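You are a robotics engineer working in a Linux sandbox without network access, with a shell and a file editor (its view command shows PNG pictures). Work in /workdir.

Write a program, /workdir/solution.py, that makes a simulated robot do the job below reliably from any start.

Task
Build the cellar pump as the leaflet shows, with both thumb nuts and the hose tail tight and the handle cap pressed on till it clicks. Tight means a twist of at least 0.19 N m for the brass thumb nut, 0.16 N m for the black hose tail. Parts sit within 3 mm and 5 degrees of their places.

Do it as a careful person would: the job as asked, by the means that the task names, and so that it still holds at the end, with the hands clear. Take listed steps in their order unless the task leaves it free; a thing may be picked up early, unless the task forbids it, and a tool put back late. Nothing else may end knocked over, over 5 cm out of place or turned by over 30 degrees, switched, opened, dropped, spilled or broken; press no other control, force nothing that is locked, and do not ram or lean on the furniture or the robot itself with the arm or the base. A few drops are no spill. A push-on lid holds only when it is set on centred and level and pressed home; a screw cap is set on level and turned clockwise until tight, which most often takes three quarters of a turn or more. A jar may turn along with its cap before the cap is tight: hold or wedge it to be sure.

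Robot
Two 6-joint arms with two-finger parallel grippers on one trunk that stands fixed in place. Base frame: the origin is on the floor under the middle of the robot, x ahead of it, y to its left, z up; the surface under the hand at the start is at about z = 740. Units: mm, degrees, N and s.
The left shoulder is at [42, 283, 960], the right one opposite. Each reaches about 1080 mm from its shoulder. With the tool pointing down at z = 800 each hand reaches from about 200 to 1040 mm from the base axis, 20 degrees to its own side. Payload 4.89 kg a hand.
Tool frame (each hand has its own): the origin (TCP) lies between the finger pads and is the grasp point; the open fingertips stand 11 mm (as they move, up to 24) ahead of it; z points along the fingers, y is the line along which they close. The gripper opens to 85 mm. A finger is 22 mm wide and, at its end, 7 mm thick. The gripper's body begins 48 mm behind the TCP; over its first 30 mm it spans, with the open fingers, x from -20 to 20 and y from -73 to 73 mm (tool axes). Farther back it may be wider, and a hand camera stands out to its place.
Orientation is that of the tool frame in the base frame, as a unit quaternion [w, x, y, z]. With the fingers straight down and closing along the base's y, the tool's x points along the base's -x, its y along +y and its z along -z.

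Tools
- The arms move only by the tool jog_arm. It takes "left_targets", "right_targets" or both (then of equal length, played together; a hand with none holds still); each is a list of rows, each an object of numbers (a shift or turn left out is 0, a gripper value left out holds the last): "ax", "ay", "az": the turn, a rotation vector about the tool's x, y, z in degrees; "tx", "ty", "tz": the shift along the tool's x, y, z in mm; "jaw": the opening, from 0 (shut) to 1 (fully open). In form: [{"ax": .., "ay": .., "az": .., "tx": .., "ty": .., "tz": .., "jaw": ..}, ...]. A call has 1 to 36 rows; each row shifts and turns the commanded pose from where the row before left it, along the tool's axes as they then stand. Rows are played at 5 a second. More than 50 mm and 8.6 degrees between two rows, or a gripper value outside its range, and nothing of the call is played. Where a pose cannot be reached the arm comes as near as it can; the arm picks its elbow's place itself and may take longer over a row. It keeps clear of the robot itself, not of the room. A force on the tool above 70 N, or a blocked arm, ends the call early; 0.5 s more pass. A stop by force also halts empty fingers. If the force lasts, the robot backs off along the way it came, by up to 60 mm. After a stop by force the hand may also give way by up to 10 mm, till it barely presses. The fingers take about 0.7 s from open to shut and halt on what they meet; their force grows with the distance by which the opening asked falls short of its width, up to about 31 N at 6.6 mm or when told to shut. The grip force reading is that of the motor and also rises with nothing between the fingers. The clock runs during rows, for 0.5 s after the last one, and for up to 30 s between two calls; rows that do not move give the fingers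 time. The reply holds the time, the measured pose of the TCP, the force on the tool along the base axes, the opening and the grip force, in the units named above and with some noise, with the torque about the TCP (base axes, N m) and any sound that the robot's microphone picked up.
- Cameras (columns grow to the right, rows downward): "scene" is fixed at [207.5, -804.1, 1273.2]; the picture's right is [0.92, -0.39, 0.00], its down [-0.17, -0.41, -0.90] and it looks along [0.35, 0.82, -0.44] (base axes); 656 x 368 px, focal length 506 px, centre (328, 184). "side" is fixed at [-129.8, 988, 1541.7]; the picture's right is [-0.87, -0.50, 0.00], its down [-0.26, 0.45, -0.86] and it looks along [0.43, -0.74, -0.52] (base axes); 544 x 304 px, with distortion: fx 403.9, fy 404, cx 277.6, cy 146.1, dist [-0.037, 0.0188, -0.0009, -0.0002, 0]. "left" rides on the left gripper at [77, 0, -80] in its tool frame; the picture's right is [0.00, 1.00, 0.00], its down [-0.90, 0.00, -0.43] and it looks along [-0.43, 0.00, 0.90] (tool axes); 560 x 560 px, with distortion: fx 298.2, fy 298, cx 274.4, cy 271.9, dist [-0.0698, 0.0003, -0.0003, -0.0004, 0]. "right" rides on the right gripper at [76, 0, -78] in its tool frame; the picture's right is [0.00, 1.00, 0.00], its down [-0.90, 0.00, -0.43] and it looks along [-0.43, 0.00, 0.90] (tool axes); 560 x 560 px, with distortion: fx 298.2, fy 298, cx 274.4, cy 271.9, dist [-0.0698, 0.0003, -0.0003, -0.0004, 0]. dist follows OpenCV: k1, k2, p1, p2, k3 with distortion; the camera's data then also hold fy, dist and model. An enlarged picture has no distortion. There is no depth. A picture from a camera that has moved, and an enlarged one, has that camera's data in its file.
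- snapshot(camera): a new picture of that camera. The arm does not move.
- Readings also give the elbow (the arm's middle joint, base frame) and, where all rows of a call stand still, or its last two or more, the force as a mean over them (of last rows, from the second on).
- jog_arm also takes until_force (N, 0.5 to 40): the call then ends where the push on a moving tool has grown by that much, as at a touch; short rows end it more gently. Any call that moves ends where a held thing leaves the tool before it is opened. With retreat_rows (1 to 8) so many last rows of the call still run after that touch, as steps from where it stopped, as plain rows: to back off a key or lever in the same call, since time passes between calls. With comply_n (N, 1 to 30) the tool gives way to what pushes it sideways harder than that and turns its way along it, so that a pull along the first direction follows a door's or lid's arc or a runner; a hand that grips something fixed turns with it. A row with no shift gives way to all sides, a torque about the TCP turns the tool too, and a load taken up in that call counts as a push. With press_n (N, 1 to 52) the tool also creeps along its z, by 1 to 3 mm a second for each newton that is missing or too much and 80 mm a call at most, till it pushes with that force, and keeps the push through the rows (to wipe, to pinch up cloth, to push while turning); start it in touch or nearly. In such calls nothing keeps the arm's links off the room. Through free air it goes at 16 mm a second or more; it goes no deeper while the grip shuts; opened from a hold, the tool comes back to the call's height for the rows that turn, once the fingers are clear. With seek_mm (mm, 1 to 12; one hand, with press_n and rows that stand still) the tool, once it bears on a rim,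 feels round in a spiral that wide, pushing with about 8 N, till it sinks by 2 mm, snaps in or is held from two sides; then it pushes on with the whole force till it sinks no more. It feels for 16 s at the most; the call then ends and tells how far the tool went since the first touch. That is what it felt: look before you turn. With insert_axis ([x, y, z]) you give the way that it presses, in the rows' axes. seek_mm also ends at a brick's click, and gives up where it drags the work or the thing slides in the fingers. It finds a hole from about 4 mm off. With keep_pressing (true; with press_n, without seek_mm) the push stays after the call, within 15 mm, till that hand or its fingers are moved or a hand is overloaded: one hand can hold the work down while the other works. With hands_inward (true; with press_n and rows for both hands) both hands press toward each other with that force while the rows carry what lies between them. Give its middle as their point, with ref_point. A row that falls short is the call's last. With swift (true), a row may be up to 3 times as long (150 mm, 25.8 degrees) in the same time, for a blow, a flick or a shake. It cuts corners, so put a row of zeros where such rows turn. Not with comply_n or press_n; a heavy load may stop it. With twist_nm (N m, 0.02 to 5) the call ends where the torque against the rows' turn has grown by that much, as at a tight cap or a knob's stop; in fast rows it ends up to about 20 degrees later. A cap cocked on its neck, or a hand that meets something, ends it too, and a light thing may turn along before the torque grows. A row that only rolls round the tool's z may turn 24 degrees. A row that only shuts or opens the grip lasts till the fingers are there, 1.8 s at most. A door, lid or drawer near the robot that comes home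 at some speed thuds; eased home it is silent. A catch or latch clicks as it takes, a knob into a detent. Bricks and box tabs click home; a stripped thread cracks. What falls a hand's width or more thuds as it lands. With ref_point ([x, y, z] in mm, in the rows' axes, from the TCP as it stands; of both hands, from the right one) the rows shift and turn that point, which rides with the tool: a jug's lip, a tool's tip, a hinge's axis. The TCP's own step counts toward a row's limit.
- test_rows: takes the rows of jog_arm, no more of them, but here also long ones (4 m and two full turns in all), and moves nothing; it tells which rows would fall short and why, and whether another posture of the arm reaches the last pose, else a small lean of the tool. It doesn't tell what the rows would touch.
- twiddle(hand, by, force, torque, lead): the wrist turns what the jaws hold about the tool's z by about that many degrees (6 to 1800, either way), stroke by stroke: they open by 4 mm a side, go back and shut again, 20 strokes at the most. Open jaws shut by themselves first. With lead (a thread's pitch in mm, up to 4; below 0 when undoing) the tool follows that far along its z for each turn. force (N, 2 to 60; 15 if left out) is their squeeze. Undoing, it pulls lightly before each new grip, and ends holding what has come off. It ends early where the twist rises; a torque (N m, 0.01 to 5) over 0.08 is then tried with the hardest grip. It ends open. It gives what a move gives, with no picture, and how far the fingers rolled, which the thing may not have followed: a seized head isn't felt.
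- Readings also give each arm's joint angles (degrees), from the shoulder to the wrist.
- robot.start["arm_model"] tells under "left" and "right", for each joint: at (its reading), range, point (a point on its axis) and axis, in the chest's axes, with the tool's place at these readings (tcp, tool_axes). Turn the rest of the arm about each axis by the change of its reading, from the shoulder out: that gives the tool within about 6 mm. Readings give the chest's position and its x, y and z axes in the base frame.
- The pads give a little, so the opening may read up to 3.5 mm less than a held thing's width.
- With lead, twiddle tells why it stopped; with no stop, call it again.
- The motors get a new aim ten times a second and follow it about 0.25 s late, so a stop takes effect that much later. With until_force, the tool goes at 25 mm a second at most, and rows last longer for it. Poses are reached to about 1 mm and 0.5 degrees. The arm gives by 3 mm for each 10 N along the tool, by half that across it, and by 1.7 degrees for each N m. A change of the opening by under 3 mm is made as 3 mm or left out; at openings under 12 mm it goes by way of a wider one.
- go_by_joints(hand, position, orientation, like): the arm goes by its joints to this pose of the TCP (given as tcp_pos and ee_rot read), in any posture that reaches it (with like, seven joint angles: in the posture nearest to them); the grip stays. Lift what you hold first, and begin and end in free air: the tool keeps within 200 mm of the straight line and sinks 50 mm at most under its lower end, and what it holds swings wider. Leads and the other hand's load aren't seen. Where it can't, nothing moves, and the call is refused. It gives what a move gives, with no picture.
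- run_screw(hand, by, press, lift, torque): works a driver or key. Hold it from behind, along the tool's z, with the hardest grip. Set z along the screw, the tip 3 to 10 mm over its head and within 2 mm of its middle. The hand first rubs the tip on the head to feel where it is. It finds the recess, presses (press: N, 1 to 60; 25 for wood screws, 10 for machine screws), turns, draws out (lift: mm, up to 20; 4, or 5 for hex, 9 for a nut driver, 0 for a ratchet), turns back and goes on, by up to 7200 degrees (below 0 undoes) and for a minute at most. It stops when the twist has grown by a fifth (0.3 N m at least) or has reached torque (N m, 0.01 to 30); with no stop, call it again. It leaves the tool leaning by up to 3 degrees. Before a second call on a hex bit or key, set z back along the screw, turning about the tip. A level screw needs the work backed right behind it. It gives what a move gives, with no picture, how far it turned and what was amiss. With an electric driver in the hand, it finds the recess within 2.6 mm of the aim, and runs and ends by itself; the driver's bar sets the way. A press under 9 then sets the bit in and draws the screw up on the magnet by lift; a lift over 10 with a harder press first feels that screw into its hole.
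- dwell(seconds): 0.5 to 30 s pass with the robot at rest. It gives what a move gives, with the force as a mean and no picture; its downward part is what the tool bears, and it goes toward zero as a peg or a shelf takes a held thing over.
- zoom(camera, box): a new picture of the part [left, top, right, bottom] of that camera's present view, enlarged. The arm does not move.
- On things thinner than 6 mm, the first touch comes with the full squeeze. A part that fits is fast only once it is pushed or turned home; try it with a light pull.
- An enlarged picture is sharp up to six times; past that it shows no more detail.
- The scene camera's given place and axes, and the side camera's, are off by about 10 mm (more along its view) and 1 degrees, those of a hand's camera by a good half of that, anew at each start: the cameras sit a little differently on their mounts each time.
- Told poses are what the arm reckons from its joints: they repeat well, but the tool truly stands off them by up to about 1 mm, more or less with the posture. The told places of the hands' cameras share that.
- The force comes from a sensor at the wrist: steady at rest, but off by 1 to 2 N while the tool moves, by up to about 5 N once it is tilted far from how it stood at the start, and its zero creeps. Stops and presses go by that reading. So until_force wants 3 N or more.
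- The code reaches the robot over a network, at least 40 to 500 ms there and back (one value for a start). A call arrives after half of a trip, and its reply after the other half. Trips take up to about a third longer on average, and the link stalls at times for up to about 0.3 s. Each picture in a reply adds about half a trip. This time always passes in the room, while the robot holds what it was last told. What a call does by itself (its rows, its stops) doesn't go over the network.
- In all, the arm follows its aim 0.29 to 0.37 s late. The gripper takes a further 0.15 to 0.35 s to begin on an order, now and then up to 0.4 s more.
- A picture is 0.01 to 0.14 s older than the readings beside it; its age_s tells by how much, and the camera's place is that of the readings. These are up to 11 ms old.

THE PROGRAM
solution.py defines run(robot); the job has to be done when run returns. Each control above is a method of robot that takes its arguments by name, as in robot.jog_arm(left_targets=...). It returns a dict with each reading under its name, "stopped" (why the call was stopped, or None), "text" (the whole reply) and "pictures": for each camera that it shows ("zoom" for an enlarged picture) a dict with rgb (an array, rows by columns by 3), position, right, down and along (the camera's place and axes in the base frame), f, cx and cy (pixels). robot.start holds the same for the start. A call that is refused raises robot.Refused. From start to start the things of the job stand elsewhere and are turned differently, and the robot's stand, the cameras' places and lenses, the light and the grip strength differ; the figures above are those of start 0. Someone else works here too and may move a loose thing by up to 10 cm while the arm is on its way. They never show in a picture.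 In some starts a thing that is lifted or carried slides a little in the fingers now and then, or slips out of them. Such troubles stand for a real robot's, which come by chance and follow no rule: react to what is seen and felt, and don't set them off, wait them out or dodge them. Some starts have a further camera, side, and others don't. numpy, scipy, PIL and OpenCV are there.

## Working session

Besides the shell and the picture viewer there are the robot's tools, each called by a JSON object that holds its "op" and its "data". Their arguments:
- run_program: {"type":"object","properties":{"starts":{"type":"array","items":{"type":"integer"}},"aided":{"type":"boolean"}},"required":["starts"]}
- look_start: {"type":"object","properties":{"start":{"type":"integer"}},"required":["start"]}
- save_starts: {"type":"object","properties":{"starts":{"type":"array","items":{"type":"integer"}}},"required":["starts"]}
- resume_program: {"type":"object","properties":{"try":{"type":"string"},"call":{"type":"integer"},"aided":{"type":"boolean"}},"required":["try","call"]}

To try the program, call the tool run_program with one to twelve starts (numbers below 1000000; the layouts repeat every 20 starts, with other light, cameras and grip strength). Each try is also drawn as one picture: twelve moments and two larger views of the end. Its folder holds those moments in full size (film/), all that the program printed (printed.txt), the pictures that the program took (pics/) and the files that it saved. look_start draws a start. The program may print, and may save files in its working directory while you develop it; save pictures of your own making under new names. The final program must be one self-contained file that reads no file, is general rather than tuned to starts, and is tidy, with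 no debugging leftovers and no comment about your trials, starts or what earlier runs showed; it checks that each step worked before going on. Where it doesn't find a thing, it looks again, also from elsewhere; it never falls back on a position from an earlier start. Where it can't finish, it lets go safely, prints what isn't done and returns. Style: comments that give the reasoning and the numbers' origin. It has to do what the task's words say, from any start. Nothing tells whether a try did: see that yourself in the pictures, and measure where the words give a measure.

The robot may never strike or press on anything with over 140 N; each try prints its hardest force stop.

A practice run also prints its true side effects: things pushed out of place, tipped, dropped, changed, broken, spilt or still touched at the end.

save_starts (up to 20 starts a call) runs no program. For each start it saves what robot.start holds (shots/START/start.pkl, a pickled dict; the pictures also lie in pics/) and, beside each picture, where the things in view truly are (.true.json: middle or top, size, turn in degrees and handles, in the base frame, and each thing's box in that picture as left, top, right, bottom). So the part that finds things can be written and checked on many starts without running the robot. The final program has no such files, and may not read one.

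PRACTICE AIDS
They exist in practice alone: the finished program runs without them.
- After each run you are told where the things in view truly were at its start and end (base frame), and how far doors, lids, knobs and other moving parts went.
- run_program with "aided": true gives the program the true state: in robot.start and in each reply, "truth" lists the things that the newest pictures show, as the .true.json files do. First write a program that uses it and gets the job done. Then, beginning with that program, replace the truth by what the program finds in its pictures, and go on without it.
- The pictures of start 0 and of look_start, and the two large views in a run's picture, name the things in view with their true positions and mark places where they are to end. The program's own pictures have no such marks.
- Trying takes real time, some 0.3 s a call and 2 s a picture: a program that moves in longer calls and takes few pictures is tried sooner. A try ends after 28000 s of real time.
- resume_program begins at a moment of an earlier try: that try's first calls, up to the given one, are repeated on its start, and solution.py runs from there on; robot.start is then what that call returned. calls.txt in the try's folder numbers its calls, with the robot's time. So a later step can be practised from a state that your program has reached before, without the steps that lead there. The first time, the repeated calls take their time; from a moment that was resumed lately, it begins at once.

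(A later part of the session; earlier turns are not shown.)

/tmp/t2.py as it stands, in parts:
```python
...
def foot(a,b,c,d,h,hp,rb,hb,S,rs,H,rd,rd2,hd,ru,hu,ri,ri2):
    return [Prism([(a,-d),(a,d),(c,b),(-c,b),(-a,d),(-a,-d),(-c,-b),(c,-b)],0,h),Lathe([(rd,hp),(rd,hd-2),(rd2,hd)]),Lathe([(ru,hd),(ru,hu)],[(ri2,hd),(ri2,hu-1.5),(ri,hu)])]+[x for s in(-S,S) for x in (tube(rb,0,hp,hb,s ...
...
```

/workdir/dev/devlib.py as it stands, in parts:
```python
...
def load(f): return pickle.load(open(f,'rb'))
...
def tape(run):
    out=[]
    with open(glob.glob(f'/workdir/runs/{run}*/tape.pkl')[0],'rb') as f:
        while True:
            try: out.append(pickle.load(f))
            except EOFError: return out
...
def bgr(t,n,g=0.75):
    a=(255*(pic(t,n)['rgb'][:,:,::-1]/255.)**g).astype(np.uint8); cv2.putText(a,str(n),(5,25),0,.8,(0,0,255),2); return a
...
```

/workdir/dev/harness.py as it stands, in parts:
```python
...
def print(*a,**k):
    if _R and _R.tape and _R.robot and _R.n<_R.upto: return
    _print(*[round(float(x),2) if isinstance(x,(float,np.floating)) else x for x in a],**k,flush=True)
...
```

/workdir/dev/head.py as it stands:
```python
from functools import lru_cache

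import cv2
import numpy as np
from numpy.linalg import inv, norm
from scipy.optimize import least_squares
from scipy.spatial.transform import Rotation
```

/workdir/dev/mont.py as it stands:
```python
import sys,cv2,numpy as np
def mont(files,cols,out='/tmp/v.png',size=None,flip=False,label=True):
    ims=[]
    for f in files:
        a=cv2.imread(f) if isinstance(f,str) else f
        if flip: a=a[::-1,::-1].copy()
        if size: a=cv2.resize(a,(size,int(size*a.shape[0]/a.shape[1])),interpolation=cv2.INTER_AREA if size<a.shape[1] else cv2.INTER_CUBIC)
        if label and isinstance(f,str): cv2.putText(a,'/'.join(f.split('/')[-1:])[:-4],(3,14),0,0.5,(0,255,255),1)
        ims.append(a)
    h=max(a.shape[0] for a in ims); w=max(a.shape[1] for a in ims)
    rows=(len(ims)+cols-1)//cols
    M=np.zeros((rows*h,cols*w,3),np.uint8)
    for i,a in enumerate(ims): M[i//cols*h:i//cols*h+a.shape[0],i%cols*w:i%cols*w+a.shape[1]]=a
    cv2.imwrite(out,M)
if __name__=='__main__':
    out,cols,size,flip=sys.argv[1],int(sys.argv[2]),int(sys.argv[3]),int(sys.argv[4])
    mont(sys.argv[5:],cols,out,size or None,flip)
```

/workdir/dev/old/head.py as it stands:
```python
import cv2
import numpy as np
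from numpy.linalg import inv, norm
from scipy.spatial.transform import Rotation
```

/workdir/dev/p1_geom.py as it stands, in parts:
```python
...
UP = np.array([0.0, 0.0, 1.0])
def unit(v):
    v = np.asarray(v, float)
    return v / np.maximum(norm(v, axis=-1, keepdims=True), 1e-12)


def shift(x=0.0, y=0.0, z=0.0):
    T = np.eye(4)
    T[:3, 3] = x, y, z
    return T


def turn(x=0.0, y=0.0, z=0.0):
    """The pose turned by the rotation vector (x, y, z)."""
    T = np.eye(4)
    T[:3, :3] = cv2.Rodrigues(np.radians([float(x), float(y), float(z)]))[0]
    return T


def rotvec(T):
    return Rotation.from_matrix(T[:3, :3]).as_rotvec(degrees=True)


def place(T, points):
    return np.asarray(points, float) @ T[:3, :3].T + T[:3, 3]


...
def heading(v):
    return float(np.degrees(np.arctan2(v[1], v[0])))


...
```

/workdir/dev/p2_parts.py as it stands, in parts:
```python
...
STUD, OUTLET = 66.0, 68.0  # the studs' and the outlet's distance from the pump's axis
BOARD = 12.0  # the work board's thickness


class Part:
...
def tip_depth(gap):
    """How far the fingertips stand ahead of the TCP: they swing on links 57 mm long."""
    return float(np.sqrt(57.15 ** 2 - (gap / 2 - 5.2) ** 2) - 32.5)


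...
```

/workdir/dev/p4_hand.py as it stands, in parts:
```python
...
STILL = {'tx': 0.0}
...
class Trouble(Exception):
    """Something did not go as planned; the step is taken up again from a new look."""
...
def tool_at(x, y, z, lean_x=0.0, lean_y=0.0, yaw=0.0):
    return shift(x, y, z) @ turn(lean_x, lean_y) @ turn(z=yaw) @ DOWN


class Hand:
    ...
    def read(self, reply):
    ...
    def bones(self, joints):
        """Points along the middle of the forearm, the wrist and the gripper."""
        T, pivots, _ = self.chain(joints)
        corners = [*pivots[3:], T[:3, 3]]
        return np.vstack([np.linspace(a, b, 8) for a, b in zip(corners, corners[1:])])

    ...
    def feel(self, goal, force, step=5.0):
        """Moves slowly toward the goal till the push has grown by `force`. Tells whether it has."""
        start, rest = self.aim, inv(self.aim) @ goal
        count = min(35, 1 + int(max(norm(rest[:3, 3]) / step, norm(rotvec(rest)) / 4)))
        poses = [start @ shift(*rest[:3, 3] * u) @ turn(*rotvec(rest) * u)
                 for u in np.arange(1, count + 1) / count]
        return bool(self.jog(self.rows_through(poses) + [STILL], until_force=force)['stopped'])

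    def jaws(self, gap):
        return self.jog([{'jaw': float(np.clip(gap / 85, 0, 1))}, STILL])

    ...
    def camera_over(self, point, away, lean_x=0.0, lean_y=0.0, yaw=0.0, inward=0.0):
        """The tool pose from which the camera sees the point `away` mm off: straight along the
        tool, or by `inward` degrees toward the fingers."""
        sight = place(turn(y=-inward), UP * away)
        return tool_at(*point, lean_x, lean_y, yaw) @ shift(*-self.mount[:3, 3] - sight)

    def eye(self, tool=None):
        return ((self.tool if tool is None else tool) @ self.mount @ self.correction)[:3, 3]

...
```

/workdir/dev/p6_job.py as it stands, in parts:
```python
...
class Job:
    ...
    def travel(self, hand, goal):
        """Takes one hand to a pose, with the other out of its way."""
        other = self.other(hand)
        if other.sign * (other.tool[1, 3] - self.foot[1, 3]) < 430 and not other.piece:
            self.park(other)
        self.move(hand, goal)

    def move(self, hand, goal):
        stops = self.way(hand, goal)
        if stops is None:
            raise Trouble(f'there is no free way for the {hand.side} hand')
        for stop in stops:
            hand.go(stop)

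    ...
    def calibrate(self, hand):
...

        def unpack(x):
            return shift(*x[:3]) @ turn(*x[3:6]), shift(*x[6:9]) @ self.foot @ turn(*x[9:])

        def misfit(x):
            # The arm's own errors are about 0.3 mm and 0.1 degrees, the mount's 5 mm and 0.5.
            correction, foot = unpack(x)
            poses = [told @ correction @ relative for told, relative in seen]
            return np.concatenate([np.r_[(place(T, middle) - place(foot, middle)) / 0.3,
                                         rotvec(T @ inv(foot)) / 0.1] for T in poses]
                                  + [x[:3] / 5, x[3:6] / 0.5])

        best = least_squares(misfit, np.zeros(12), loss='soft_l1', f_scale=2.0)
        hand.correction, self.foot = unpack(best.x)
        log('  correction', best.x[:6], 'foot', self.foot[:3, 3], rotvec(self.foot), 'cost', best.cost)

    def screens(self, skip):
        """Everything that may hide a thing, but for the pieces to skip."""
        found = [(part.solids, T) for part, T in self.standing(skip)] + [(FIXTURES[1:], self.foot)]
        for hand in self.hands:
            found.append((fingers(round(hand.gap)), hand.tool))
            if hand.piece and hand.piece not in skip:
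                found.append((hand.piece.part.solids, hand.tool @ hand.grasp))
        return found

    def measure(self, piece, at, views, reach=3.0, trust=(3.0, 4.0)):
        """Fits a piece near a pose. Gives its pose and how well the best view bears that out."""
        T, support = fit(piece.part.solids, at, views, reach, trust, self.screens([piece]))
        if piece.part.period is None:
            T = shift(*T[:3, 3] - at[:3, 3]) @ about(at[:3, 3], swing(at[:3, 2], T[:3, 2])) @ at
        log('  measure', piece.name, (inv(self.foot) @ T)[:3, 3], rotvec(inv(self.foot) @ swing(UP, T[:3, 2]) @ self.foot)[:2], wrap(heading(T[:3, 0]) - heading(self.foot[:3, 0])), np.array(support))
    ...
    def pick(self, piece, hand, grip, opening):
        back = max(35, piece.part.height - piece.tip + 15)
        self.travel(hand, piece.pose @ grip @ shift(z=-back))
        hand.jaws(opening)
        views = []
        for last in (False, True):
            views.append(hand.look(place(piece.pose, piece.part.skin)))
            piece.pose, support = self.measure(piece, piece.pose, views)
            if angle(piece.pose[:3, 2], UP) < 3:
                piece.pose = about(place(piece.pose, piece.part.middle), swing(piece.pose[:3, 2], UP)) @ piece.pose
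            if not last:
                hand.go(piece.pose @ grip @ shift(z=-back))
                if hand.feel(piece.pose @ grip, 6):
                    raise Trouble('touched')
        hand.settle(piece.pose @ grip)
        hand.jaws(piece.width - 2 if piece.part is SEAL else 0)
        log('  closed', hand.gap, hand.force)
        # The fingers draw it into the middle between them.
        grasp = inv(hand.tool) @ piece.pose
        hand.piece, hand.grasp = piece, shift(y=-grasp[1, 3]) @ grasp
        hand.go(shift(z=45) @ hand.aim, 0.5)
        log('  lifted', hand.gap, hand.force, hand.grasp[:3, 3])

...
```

```bash
cd /workdir; head -110 runs/008_start4/printed.txt
```

```text
#3 calibrate right [652.57   5.93 758.15] [ -0.07   0.25 -90.32] 0.73
#5 calibrate right [653.27   5.57 757.59] [ -0.1    0.23 -90.29] 0.73
#7 calibrate right [652.97   6.01 753.24] [  0.28   0.24 -90.19] 0.64
#9 calibrate right [652.75   3.72 757.4 ] [ -0.46   0.11 -90.1 ] 0.66
#11 calibrate right [660.01  11.44 757.35] [  0.19  -0.18 -90.33] 0.74
#13 calibrate right [657.37  -2.42 758.1 ] [ -0.54  -0.03 -90.28] 0.75
#13   correction [-0.12  4.5   5.59 -0.21 -0.   -0.6 ] foot [660.56   4.2  754.4 ] [ -0.14  -0.21 -89.77] cost 14.89
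#16 calibrate left [663.53   4.71 746.22] [  0.01  -0.24 -90.05] 0.77
#18 calibrate left [663.08   5.07 745.52] [  0.03  -0.24 -89.99] 0.78
#20 calibrate left [666.3    5.21 747.21] [  0.27  -0.41 -90.04] 0.7
#22 calibrate left [663.03   2.61 746.35] [  0.1    0.07 -89.86] 0.68
#24 calibrate left [660.09   2.54 745.51] [ -0.18   0.04 -90.01] 0.74
#26 calibrate left [661.41   8.62 745.68] [  0.27  -0.11 -90.01] 0.78
#26   correction [-0.18  0.45 -6.62  0.15  0.1   0.2 ] foot [660.05   5.79 751.7 ] [  0.1    0.05 -90.12] cost 12.02
#### checkpoint cal call 26 cpu 5.51
#26 ===== strainer ring
#26   grip left [548.   177.   776.46   0.     0.    -6.  ] room 11.48
#29   measure strainer ring [-171.56 -112.27   -1.94] [ 0.38 -0.02] -5.88 [0.72]
#32   measure strainer ring [-171.43 -112.39   -1.56] [ 0.34 -0.04] -5.88 [0.64 0.59]
#34   closed 57.9 [ 0.9 -1.   2.5]
#35   lifted 57.9 [-0.3 -0.4 -0.6] [ 0.13  0.   24.65]
#39   survey left [ 0.21  0.09 -0.35] [0.07 0.05 0.09] 0.58
#39   measure strainer ring [ 0.34  0.58 42.83] [0.33 0.16] 29.64 [0.64]
#39   off [-0.56  0.39 -2.13] 0 0.37 grasp [-0.3  -0.02 24.62] [ 0.01  0.   -1.  ]
#44   entered False [ 0.18  0.51 20.13] [ 0.  -0.3  0.1] [0.04 0.01 0.01]
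#45   lowered True [-0.02  0.11 -0.47] [-0.1 -0.6  0.9] [ 0.06 -0.02  0.01]
#48   survey left [ 0.17  0.18 -0.4 ] [0.09 0.02 0.14] 0.68
#48   measure strainer ring [-0.06 -0.15  9.05] [ 0.21 -0.17] 29.74 [0.71]
   truth {'name': 'slotted strainer ring', 'centre': [660.0, 5.0, 772.0], 'yaw': -60.0, 'tilt': 0, 'foot_top_z': [762.0, 782.0]}
#### checkpoint 0 call 48 cpu 7.77
#48 ===== casing
#48   grip left [754.82 247.51 772.64   0.     0.   -46.  ] room 11.62
#53   measure casing [-243.1    94.2    -2.98] [-0.04 -0.02] -87.64 [0.51]
#56   measure casing [-243.     94.28   -2.92] [-0.03  0.02] -87.66 [0.49 0.45]
#58   closed 72.0 [-1.8 -0.9  4.1]
#59   lifted 72.0 [ 0.2 -0.1 -1.4] [-0.22  0.   21.29]
#63   survey left [ 0.36 -0.07  0.21] [-0.03 -0.24 -0.12] 0.6
#63   measure casing [-0.52  0.44 85.85] [-0.08  0.69] 0.3 [0.41]
#63   off [-0.41 -0.43 -1.25] -0.3 0.69 grasp [-0.47  0.5  21.55] [-0.01 -0.   -1.  ]
#66   entered False [ 0.58 -0.4  44.34] [ 0.1 -0.3 -1. ] [ 0.06 -0.01  0.  ]
#67   lowered True [ 0.28 -0.2  -2.66] [-0.6  0.2  1. ] [-0.08 -0.02  0.06]
#70   survey left [ 0.1   0.16 -0.64] [-0.01  0.09  0.15] 0.58
#70   measure casing [ 0.41  0.77 27.96] [ 1.68 -0.23] -0.26 [0.5]
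   truth {'name': 'yellow pump casing', 'centre': [637.0, 5.0, 804.0], 'yaw': -90.0, 'tilt': 1, 'foot_top_z': [781.0, 827.0]}
#### checkpoint 1 call 70 cpu 9.85
#70 ===== shaft
#70   grip right [ 595.   -145.    822.61    0.      0.     -0.  ] room 22.79
#74   measure shaft [151.23 -65.11   1.85] [-1.18 -0.15] 0.12 [0.8]
#77   measure shaft [151.16 -65.7    1.66] [-1.86 -0.14] 0.12 [0.77 0.63]
#81   closed 6.0 [-0.2 -1.   0.6]
#82   lifted 6.0 [-0.2  0.   0.4] [-0.24  0.   70.83]
#86   survey right [1.12 0.47 2.11] [-0.28 -0.05  0.52] 0.53
#86   measure shaft [-1.11  0.14 62.82] [0.52 0.2 ] -0.39 [0.73]
#86   off [-0.11 -1.03 -0.82] 0 0.56 grasp [-0.73  0.31 70.18] [ 0.  0. -1.]
#88   survey right [0.74 0.68 2.27] [-0.29 -0.06  0.52] 0.53
#88   measure shaft [ 0.01 -0.02 61.9 ] [0.07 0.05] -0.4 [0.72]
#88   off [0.05 0.09 0.1 ] 0 0.09 grasp [-0.94  0.85 69.83] [ 0.  0. -1.]
#90   entered False [-0.49 -0.4  37.5 ] [-0.2 -0.8  0.9] [0.13 0.   0.01]
#91   lowered True [-0.49  0.   -0.1 ] [-0.2  0.   0.9] [ 0.08 -0.09  0.  ]
#94   survey right [0.91 0.47 2.36] [-0.25 -0.04  0.51] 0.52
#94   measure shaft [-0.04 -1.11 16.79] [ 0.84 -0.04] 0.12 [0.67]
   truth {'name': 'white ceramic shaft', 'centre': [660.0, 5.0, 799.0], 'yaw': -90.0, 'tilt': 0, 'foot_top_z': [766.0, 832.0]}
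#### checkpoint 2 call 94 cpu 12.44
#94 ===== impeller
#94   grip right [ 674.   -124.    799.96    0.      0.      9.  ] room 10.3
#98   measure impeller [130.04  14.43   2.81] [ 0.15 -0.17] -110.88 [0.72]
#101   measure impeller [129.98  14.57   2.83] [ 0.26 -0.12] -110.88 [0.67 0.68]
#103   closed 19.5 [ 0.2 -0.5  0.9]
#104   lifted 19.5 [-0.4 -0.2 -0.1] [ 0.3   0.   48.67]
#108   survey right [1.01 0.71 2.26] [-0.28 -0.04  0.54] 0.52
#108   measure impeller [-1.26 -0.89 84.82] [ 0.16 -0.03] -120.25 [0.58]
#108   measure shaft [-0.04 -1.11 16.79] [ 0.84 -0.04] 0.12 [0.]
#108   off [-1.16 -1.07  1.18] 0 0.16 grasp [ 0.06  0.55 49.21] [-0. -0. -1.]
#112   survey right [0.81 0.81 2.45] [-0.27 -0.05  0.51] 0.53
#112   measure impeller [ 0.33 -2.41 86.47] [0.11 0.02] -120.23 [0.57]
#112   measure shaft [-0.04 -1.11 16.79] [ 0.84 -0.04] 0.12 [0.]
#112   off [ 0.36  0.53 -0.47] 0 0.11 grasp [-0.02  0.56 49.27] [-0. -0. -1.]
#118   entered False [-0.   -0.3  39.97] [-0.4  0.1  0.2] [ 0.   -0.06  0.  ]
#119   lowered True [ 0.3  -0.3  -1.33] [0.  0.  0.9] [ 0.03 -0.08  0.01]
#122   survey right [0.95 0.39 2.2 ] [-0.27 -0.05  0.52] 0.5
#122   measure impeller [ 0.28 -0.79 34.74] [0.88 0.04] -119.71 [0.55]
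   truth {'name': 'red impeller', 'centre': [659.0, 5.0, 807.0], 'yaw': 149.0, 'tilt': 0, 'foot_top_z': [786.0, 829.0]}
#### checkpoint 3 call 122 cpu 15.38
#122 ===== sealing ring
#122   grip left [793.   155.   784.77   0.     0.    -0.  ] room 15.0
#126   measure sealing ring [-150.05  132.29    8.1 ] [-0.01  0.04] 0.12 [0.93]
#129   measure sealing ring [-149.92  132.23    8.32] [-0.18 -0.02] 0.12 [0.84 0.8 ]
#131   closed 57.9 [-0.7  0.   0.1]
#132   lifted 57.3 [-0.2 -0.1 -0.2] [-0.25  0.   23.98]
#136   survey left [ 0.07  0.24 -0.62] [0.09 0.21 0.19] 0.53
#136   measure sealing ring [-1.85  0.57 88.4 ] [0.17 0.17] -15.13 [0.05]
#136   measure casing [ 0.42  0.52 28.01] [ 1.18 -0.23] -0.22 [0.55]
#136   off [-1.06 -1.97 -2.01] 0 0.24 grasp [-0.17  1.56 24.41] [ 0.   -0.01 -1.  ]
#138   survey left [ 0.15  0.12 -1.04] [0.1  0.22 0.19] 0.53
#138   measure sealing ring [-0.53  0.68 87.25] [-0.02  0.17] -15.12 [0.06]
#138   measure casing [ 0.43  0.54 28.  ] [ 1.24 -0.23] -0.22 [0.55]
#138   off [-1.21 -0.65 -0.85] 0 0.17 grasp [-0.71  1.79 24.3 ] [-0. -0. -1.]
#140   survey left [ 0.29  0.31 -1.  ] [0.12 0.21 0.17] 0.53
#140   measure sealing ring [-0.38 -0.53 86.68] [1.43 0.03] -15.11 [0.05]
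#140   measure casing [ 0.41  0.51 28.07] [ 1.21 -0.21] -0.23 [0.56]
#140   off [-0.01 -0.5  -0.28] 0 1.43 grasp [-0.59  2.   23.82] [ 0.03 -0.01 -1.  ]
#142   entered False [ 0.03 -0.24 25.46] [-0.2 -0.3  0. ] [ 0.05 -0.04  0.02]
#143   lowered True [-0.37 -0.24  0.76] [-0.8 -0.1  1.2] [ 0.1  -0.13  0.02]
#146   survey left [ 0.31  0.17 -0.93] [0.07 0.15 0.18] 0.57
#146   measure sealing ring [ 0.04  2.33 51.3 ] [ 2.55 -1.35] -14.97 [0.25]
   truth {'name': 'blue sealing ring', 'centre': [793.0, 155.0, 765.0], 'yaw': -90.0, 'tilt': 0, 'foot_top_z': [761.0, 769.0]}
#### checkpoint 4 call 146 cpu 19.37
#146 ===== motor
#146   grip right [ 830.   -314.    825.95    0.      0.     -6.  ] room 30.0
#150   measure motor [319.91 171.37   2.15] [ 1.24 -0.55] -21.08 [0.5]
```

View /workdir/runs/008_start4/film.png

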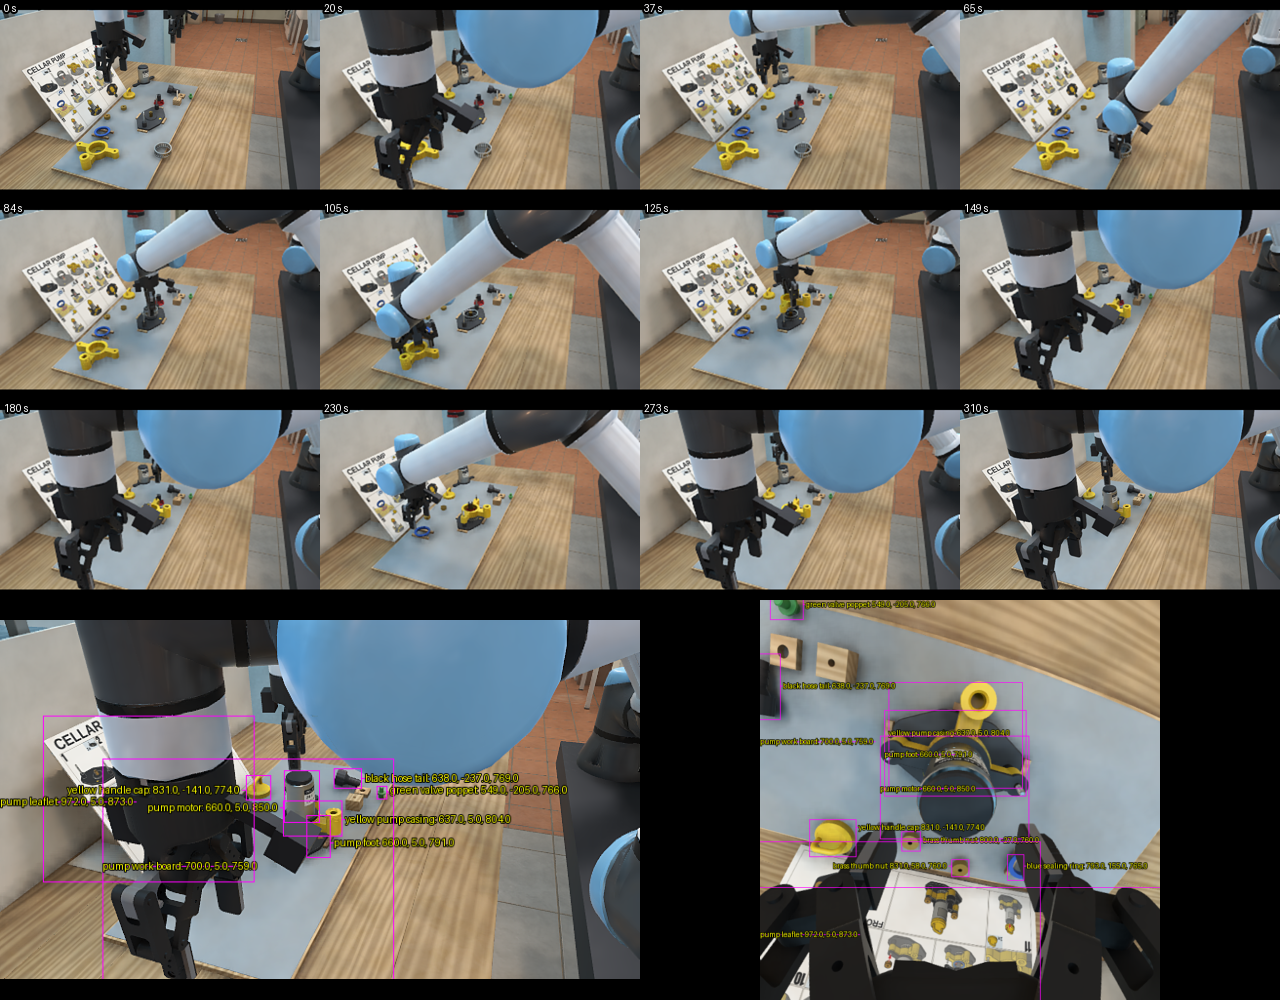

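```bash
cd /workdir; cat >> dev/devlib.py <<'E'
def offline(args,hook=None):
    """replay a tape offline with the current code: offline(['replay','008','100'])"""
    import build
    g={'__name__':'sol'}; exec(compile(build.dev(args),'sol','exec'),g)
    if hook: hook(g)
    try: g['run'](None)
    except g['_End'] as e: print('END',e)
    return g
def jobat(run,label):
    """the job as it stood at a checkpoint"""
    t=tape(run); st=load(glob.glob(f'/workdir/runs/{run}*/ck_{label}.pkl')[0])
    class R: pass
    r=R(); r.start=dict(t[0][2]); r.start['pictures']={k:{**p,'rgb':cv2.imdecode(p['rgb'],1)} for k,p in r.start['pictures'].items()}
    job=Job(r); vars(job).update(st['job'])
    for p,d in zip(job.pieces,st['pieces']): vars(p).update(d)
    for h,(d,k) in zip(job.hands,st['hands']): vars(h).update(d); h.piece=None if k is None else job.pieces[k]
    return job,t
def log(*a): print(*a)
def checkpoint(*a): pass
E
cat > /tmp/a.py <<'E'
exec(open('/workdir/dev/devlib.py').read())
job,t=jobat('008','0')
hand=job.hands[1]; helper=job.hands[0]; middle=job.foot[:3,3]+[0,0,60]; bones=hand.bones(hand.joints)
print(bones[::8],hand.tool[:3,3])
for side in helper.sign * np.arange(50, 151, 20):
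    lean = 30 * unit(np.cross(UP, turn(z=side)[:3, 0]))
    goal = helper.camera_over(middle, 280, *lean[:2], side - 180, 30)
    line = helper.line(helper.zero_tool, helper.zero, goal)
    print(side,goal[:3,3],goal[:3,2],helper.eye(goal),line and (line[2],norm(helper.bones(line[2])[:, None] - bones, axis=2).min()))
mont([bgr(t,n) for n in (126,129,136,146,122,174)],3,size=500)
E
python3 /tmp/a.py
```

```text
[[ 318.14  297.39 1275.  ]
 [ 621.83  162.18 1067.2 ]
 [ 570.22   46.17 1067.2 ]
 [ 661.16    5.53  966.85]] [659.9   5.7 824.7]
-50 [747.79 -98.17 920.32] [-0.32  0.38 -0.87] [ 811.41 -174.41  952.24] (array([   7.02,   46.91,    0.  ,   56.37,   85.87,   65.22, -126.78]), np.float64(135.32606143223515))
-70 [ 706.94 -121.91  920.32] [-0.17  0.47 -0.87] [ 740.65 -215.31  952.24] (array([   4.09,   34.85,    0.  ,   79.86,  106.04,   61.01, -107.95]), np.float64(135.49703879336755))
-90 [ 660.44 -130.25  920.32] [-0.    0.5  -0.87] [ 660.17 -229.54  952.24] (array([  3.3 ,  25.4 ,   0.  ,  98.26, 125.62,  60.03, -86.09]), np.float64(135.88481035581475))
-110 [ 613.89 -122.18  920.32] [ 0.17  0.47 -0.87] [ 579.67 -215.39  952.24] (array([  5.54,  18.47,   0.  , 112.53, 144.99,  63.21, -61.04]), np.float64(136.2592921255264))
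-130 [572.9  -98.67 920.32] [ 0.32  0.38 -0.87] [ 508.87 -174.56  952.24] (array([ 11.94,  14.93,   0.  , 121.09, 160.45,  72.07, -34.09]), np.float64(136.6047480032054))
-150 [542.43 -62.56 920.32] [ 0.43  0.25 -0.87] [ 456.31 -111.98  952.24] (array([ 22.03,  15.11,   0.  , 122.61, 167.47,  86.03,  -6.86]), np.float64(136.90502853781163))
```

View /tmp/v.png

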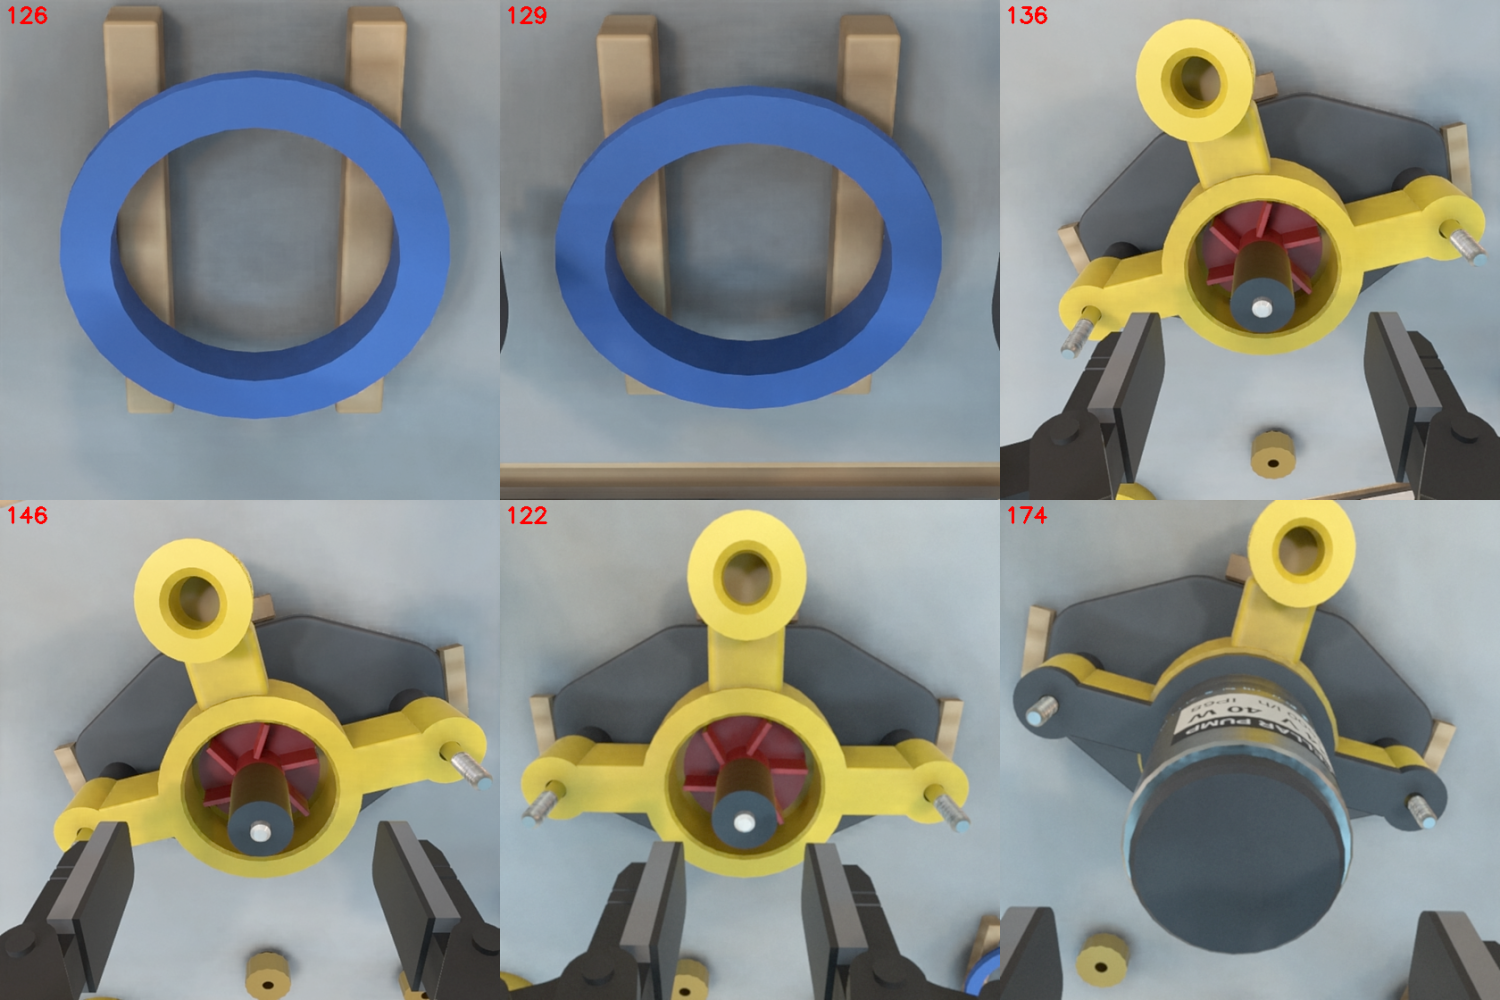

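```bash
cd /workdir/dev; python3 - <<'E'
p='/workdir/dev/p6_job.py'; s=open(p).read()
s=s.replace("helper.camera_over(middle, 280,","helper.camera_over(middle, 330,")
s=s.replace("hand.jaws(piece.width - 2 if","hand.jaws(piece.width - 5 if")
a=s.index("        def unpack(x):"); b=s.index("    def screens(self")
s=s[:a]+'''        def unpack(x):
            return shift(*x[:3]) @ turn(*x[3:6]), shift(*x[6:9]) @ self.foot @ turn(*x[9:])

        def misfit(x, felt):
            # The arm's own errors are about 0.3 mm and 0.1 degrees, the mount's 5 mm and 0.5.
            correction, foot = unpack(x)
            poses = [told @ correction @ relative for told, relative in seen]
            return np.concatenate([np.r_[(place(T, middle) - place(foot, middle)) / 0.3,
                                         rotvec(T @ inv(foot)) / 0.1] for T in poses]
                                  + [x[:3] / 5, x[3:6] / 0.5, (foot[2, 3] - np.array(felt)) / 0.05])

        def solve(*felt):
            best = least_squares(misfit, np.zeros(12), loss='soft_l1', f_scale=2.0, args=(felt,))
            hand.correction, self.foot = unpack(best.x)
            log('  correction', best.x[:6], 'foot', self.foot[:3, 3], rotvec(self.foot), 'cost', best.cost)

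        # The pictures leave the height open by 2 mm; a light touch on the foot's bush settles it.
        solve()
        touch = tool_at(*place(self.foot, UP * (BUSH_TOP + tip_depth(0))), yaw=heading(self.foot[:3, 0]))
        hand.jaws(0)
        self.travel(hand, shift(z=8) @ touch)
        if not hand.feel(shift(z=-6) @ touch, 4, 0.7):
            raise Trouble('the foot was not felt where it was seen')
        log('  touch', hand.tool[:3, 3], hand.force)
        solve(hand.tool[2, 3] - tip_depth(0) - BUSH_TOP)
        self.move(hand, shift(z=90) @ touch)
        hand.jaws(85)

'''+s[b:]
open(p,'w').write(s)
p='/workdir/dev/p2_parts.py'; s=open(p).read()
s=s.replace("BOARD = 12.0  # the work board's thickness\n","BOARD = 12.0  # the work board's thickness\nBUSH_TOP = 33.8\n")
open(p,'w').write(s)
p='/workdir/dev/p4_hand.py'; s=open(p).read()
s=s.replace("float(np.clip(gap / 85, 0, 1))}, STILL])","float(np.clip(gap / 85, 0, 1))}, STILL, STILL, STILL])")
open(p,'w').write(s)
E
python3 build.py
```

```text
1069 lines
```

{"op": "run_program", "data": {"starts": [4], "aided": true}}

```text
start 4: the program ran to its end; ended at 378 s after 191 calls; force stops 0; side effects: none; picture: runs/009_start4/film.png
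truly, at the start (base frame, mm): slotted strainer ring middle [548.0, 177.0, 762.0], turned -96.0 degrees; yellow pump casing middle [754.0, 271.0, 774.0], turned -178.0 degrees; white ceramic shaft middle [595.0, -145.0, 785.0], turned -90.0 degrees; red impeller middle [674.0, -124.0, 773.0], turned 159.0 degrees; blue sealing ring middle [793.0, 155.0, 765.0], turned -90.0 degrees; pump motor middle [830.0, -314.0, 796.0], turned -111.0 degrees; green valve poppet middle [549.0, -205.0, 766.0], turned -156.0 degrees; brass thumb nut middle [831.0, 58.0, 760.0], turned -155.0 degrees; brass thumb nut middle [800.0, -27.0, 760.0], turned -90.0 degrees; black hose tail middle [638.0, -232.0, 769.0], turned -172.0 degrees; yellow handle cap middle [831.0, -141.0, 774.0], turned 95.0 degrees; pump foot middle [660.0, 5.0, 791.0], turned -90.0 degrees; pump work board middle [700.0, 5.0, 759.0], turned -90.0 degrees; pump leaflet middle [972.0, 5.0, 873.0], turned -90.0 degrees
truly, at the end (base frame, mm): slotted strainer ring middle [660.0, 5.0, 772.0], turned -60.0 degrees; yellow pump casing middle [637.0, 5.0, 804.0], turned -90.0 degrees; white ceramic shaft middle [660.0, 5.0, 799.0], turned -91.0 degrees; red impeller middle [660.0, 4.0, 807.0], turned -166.0 degrees; blue sealing ring middle [793.0, 155.0, 765.0], turned -90.0 degrees; pump motor middle [660.0, 5.0, 850.0], turned -90.0 degrees; green valve poppet middle [549.0, -205.0, 766.0], turned -156.0 degrees; brass thumb nut middle [831.0, 58.0, 760.0], turned -155.0 degrees; brass thumb nut middle [800.0, -27.0, 760.0], turned -90.0 degrees; black hose tail middle [638.0, -237.0, 769.0], turned -128.0 degrees; yellow handle cap middle [831.0, -141.0, 774.0], turned 95.0 degrees; pump foot middle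 [660.0, 5.0, 791.0], turned -90.0 degrees; pump work board middle [700.0, 5.0, 759.0], turned -90.0 degrees; pump leaflet middle [972.0, 5.0, 873.0], turned -90.0 degrees
24.19] [ 0.01 -0.03 -1.  ]
#157   survey left [ 0.97 -0.26 -0.72] [ 0.46 -0.35  0.26] 0.24
#158   survey right [0.46 0.32 0.63] [ 0.03  0.3  -0.16] 0.1
#158   measure sealing ring [-0.14  1.65 87.63] [1.26 1.52] -30.36 [0.06 0.11]
#158   measure casing [-0.38 -0.35 55.02] [-2.33  1.07] -0.03 [0.17 0.08]
#158   off [ 0.11 -0.64 -1.23] 0 1.97 grasp [ 4.    3.81 22.26] [ 0.01 -0.06 -1.  ]
#160   entered False [-0.21  0.47 25.35] [-0.1 -0.1 -0.1] [ 0.03 -0.02  0.03]
#161   lowered True [-0.01  0.67  4.25] [-0.2 -0.1  0.7] [-0.01 -0.01  0.02]
#164   survey left [ 1.46 -0.22 -2.95] [ 0.12 -0.09 -0.06] 0.22
#165   survey right [0.22 0.58 0.58] [ 0.11  0.3  -0.31] 0.09
#165   measure sealing ring [ 1.26 -0.73 56.09] [-1.86  0.34] -30.1 [0.38 0.27]
   truth {'name': 'blue sealing ring', 'centre': [793.0, 155.0, 765.0], 'yaw': -90.0, 'tilt': 0, 'foot_top_z': [761.0, 769.0]}
#### checkpoint 4 call 165 cpu 21.57
#165 ===== motor
#165   grip right [ 830.   -314.    825.95    0.      0.     -6.  ] room 30.0
#169   measure motor [319.45 171.01   0.35] [ 1.21 -0.53] -21.08 [0.49]
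#172   measure motor [319.43 171.08   0.21] [ 0.05 -0.14] -21.11 [0.52 0.47]
#174   closed 55.5 [-0.6 -0.2  0.8]
#175   lifted 55.5 [-0.8 -0.6 -5.1] [-0.24  0.   74.09]
#178   watch [(np.float64(0.88), 50), (np.float64(1.12), 70), (np.float64(1.25), 90), (np.float64(1.3), 110), (np.float64(1.2), 130), (np.float64(1.0), 150)] -165.5
#180   survey right [ 0.91 -0.26  0.74] [-0.78  0.4   0.71] 0.34
#181   survey left [-0.94 -1.59  3.15] [-0.53  0.71  0.01] 0.2
#181   measure motor [-2.44 -0.7  85.61] [ 0.71 -0.23] -0.19 [0.32 0.5 ]
#181   off [ 0.73 -2.38  0.79] 0.19 0.75 grasp [-0.46  0.55 76.04] [ 0. -0. -1.]
#183   survey right [ 1.17 -0.01 -0.08] [-0.3   0.25  0.52] 0.3
#184   survey left [-0.14 -1.21  2.41] [-0.28  0.01 -0.17] 0.16
#184   measure motor [ 0.17 -0.35 87.64] [-0.35  0.2 ] 0.12 [0.36 0.41]
#184   off [ 0.39  0.24 -1.24] -0.12 0.4 grasp [-0.1   0.55 75.57] [ 0. -0. -1.]
#186   entered False [-0.08  0.07 16.73] [-0.8 -0.6 -4.7] [ 0.11 -0.09  0.  ]
#187   lowered True [-0.08  0.67  0.23] [-0.5  0.2 -5. ] [ 0.01 -0.08 -0.03]
#190   survey right [ 1.13  1.14 -0.5 ] [ 0.04 -0.    0.67] 0.26
#191   survey left [-0.02 -1.27  1.92] [-0.58  0.07 -0.39] 0.16
#191   measure motor [-0.64 -0.04 53.81] [ 0.19 -0.19] -0.16 [0.55 0.09]
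   truth {'name': 'pump motor', 'centre': [660.0, 5.0, 850.0], 'yaw': -90.0, 'tilt': 0, 'foot_top_z': [806.0, 894.0]}
#### checkpoint 5 call 191 cpu 25.71
cpu 25.18
```

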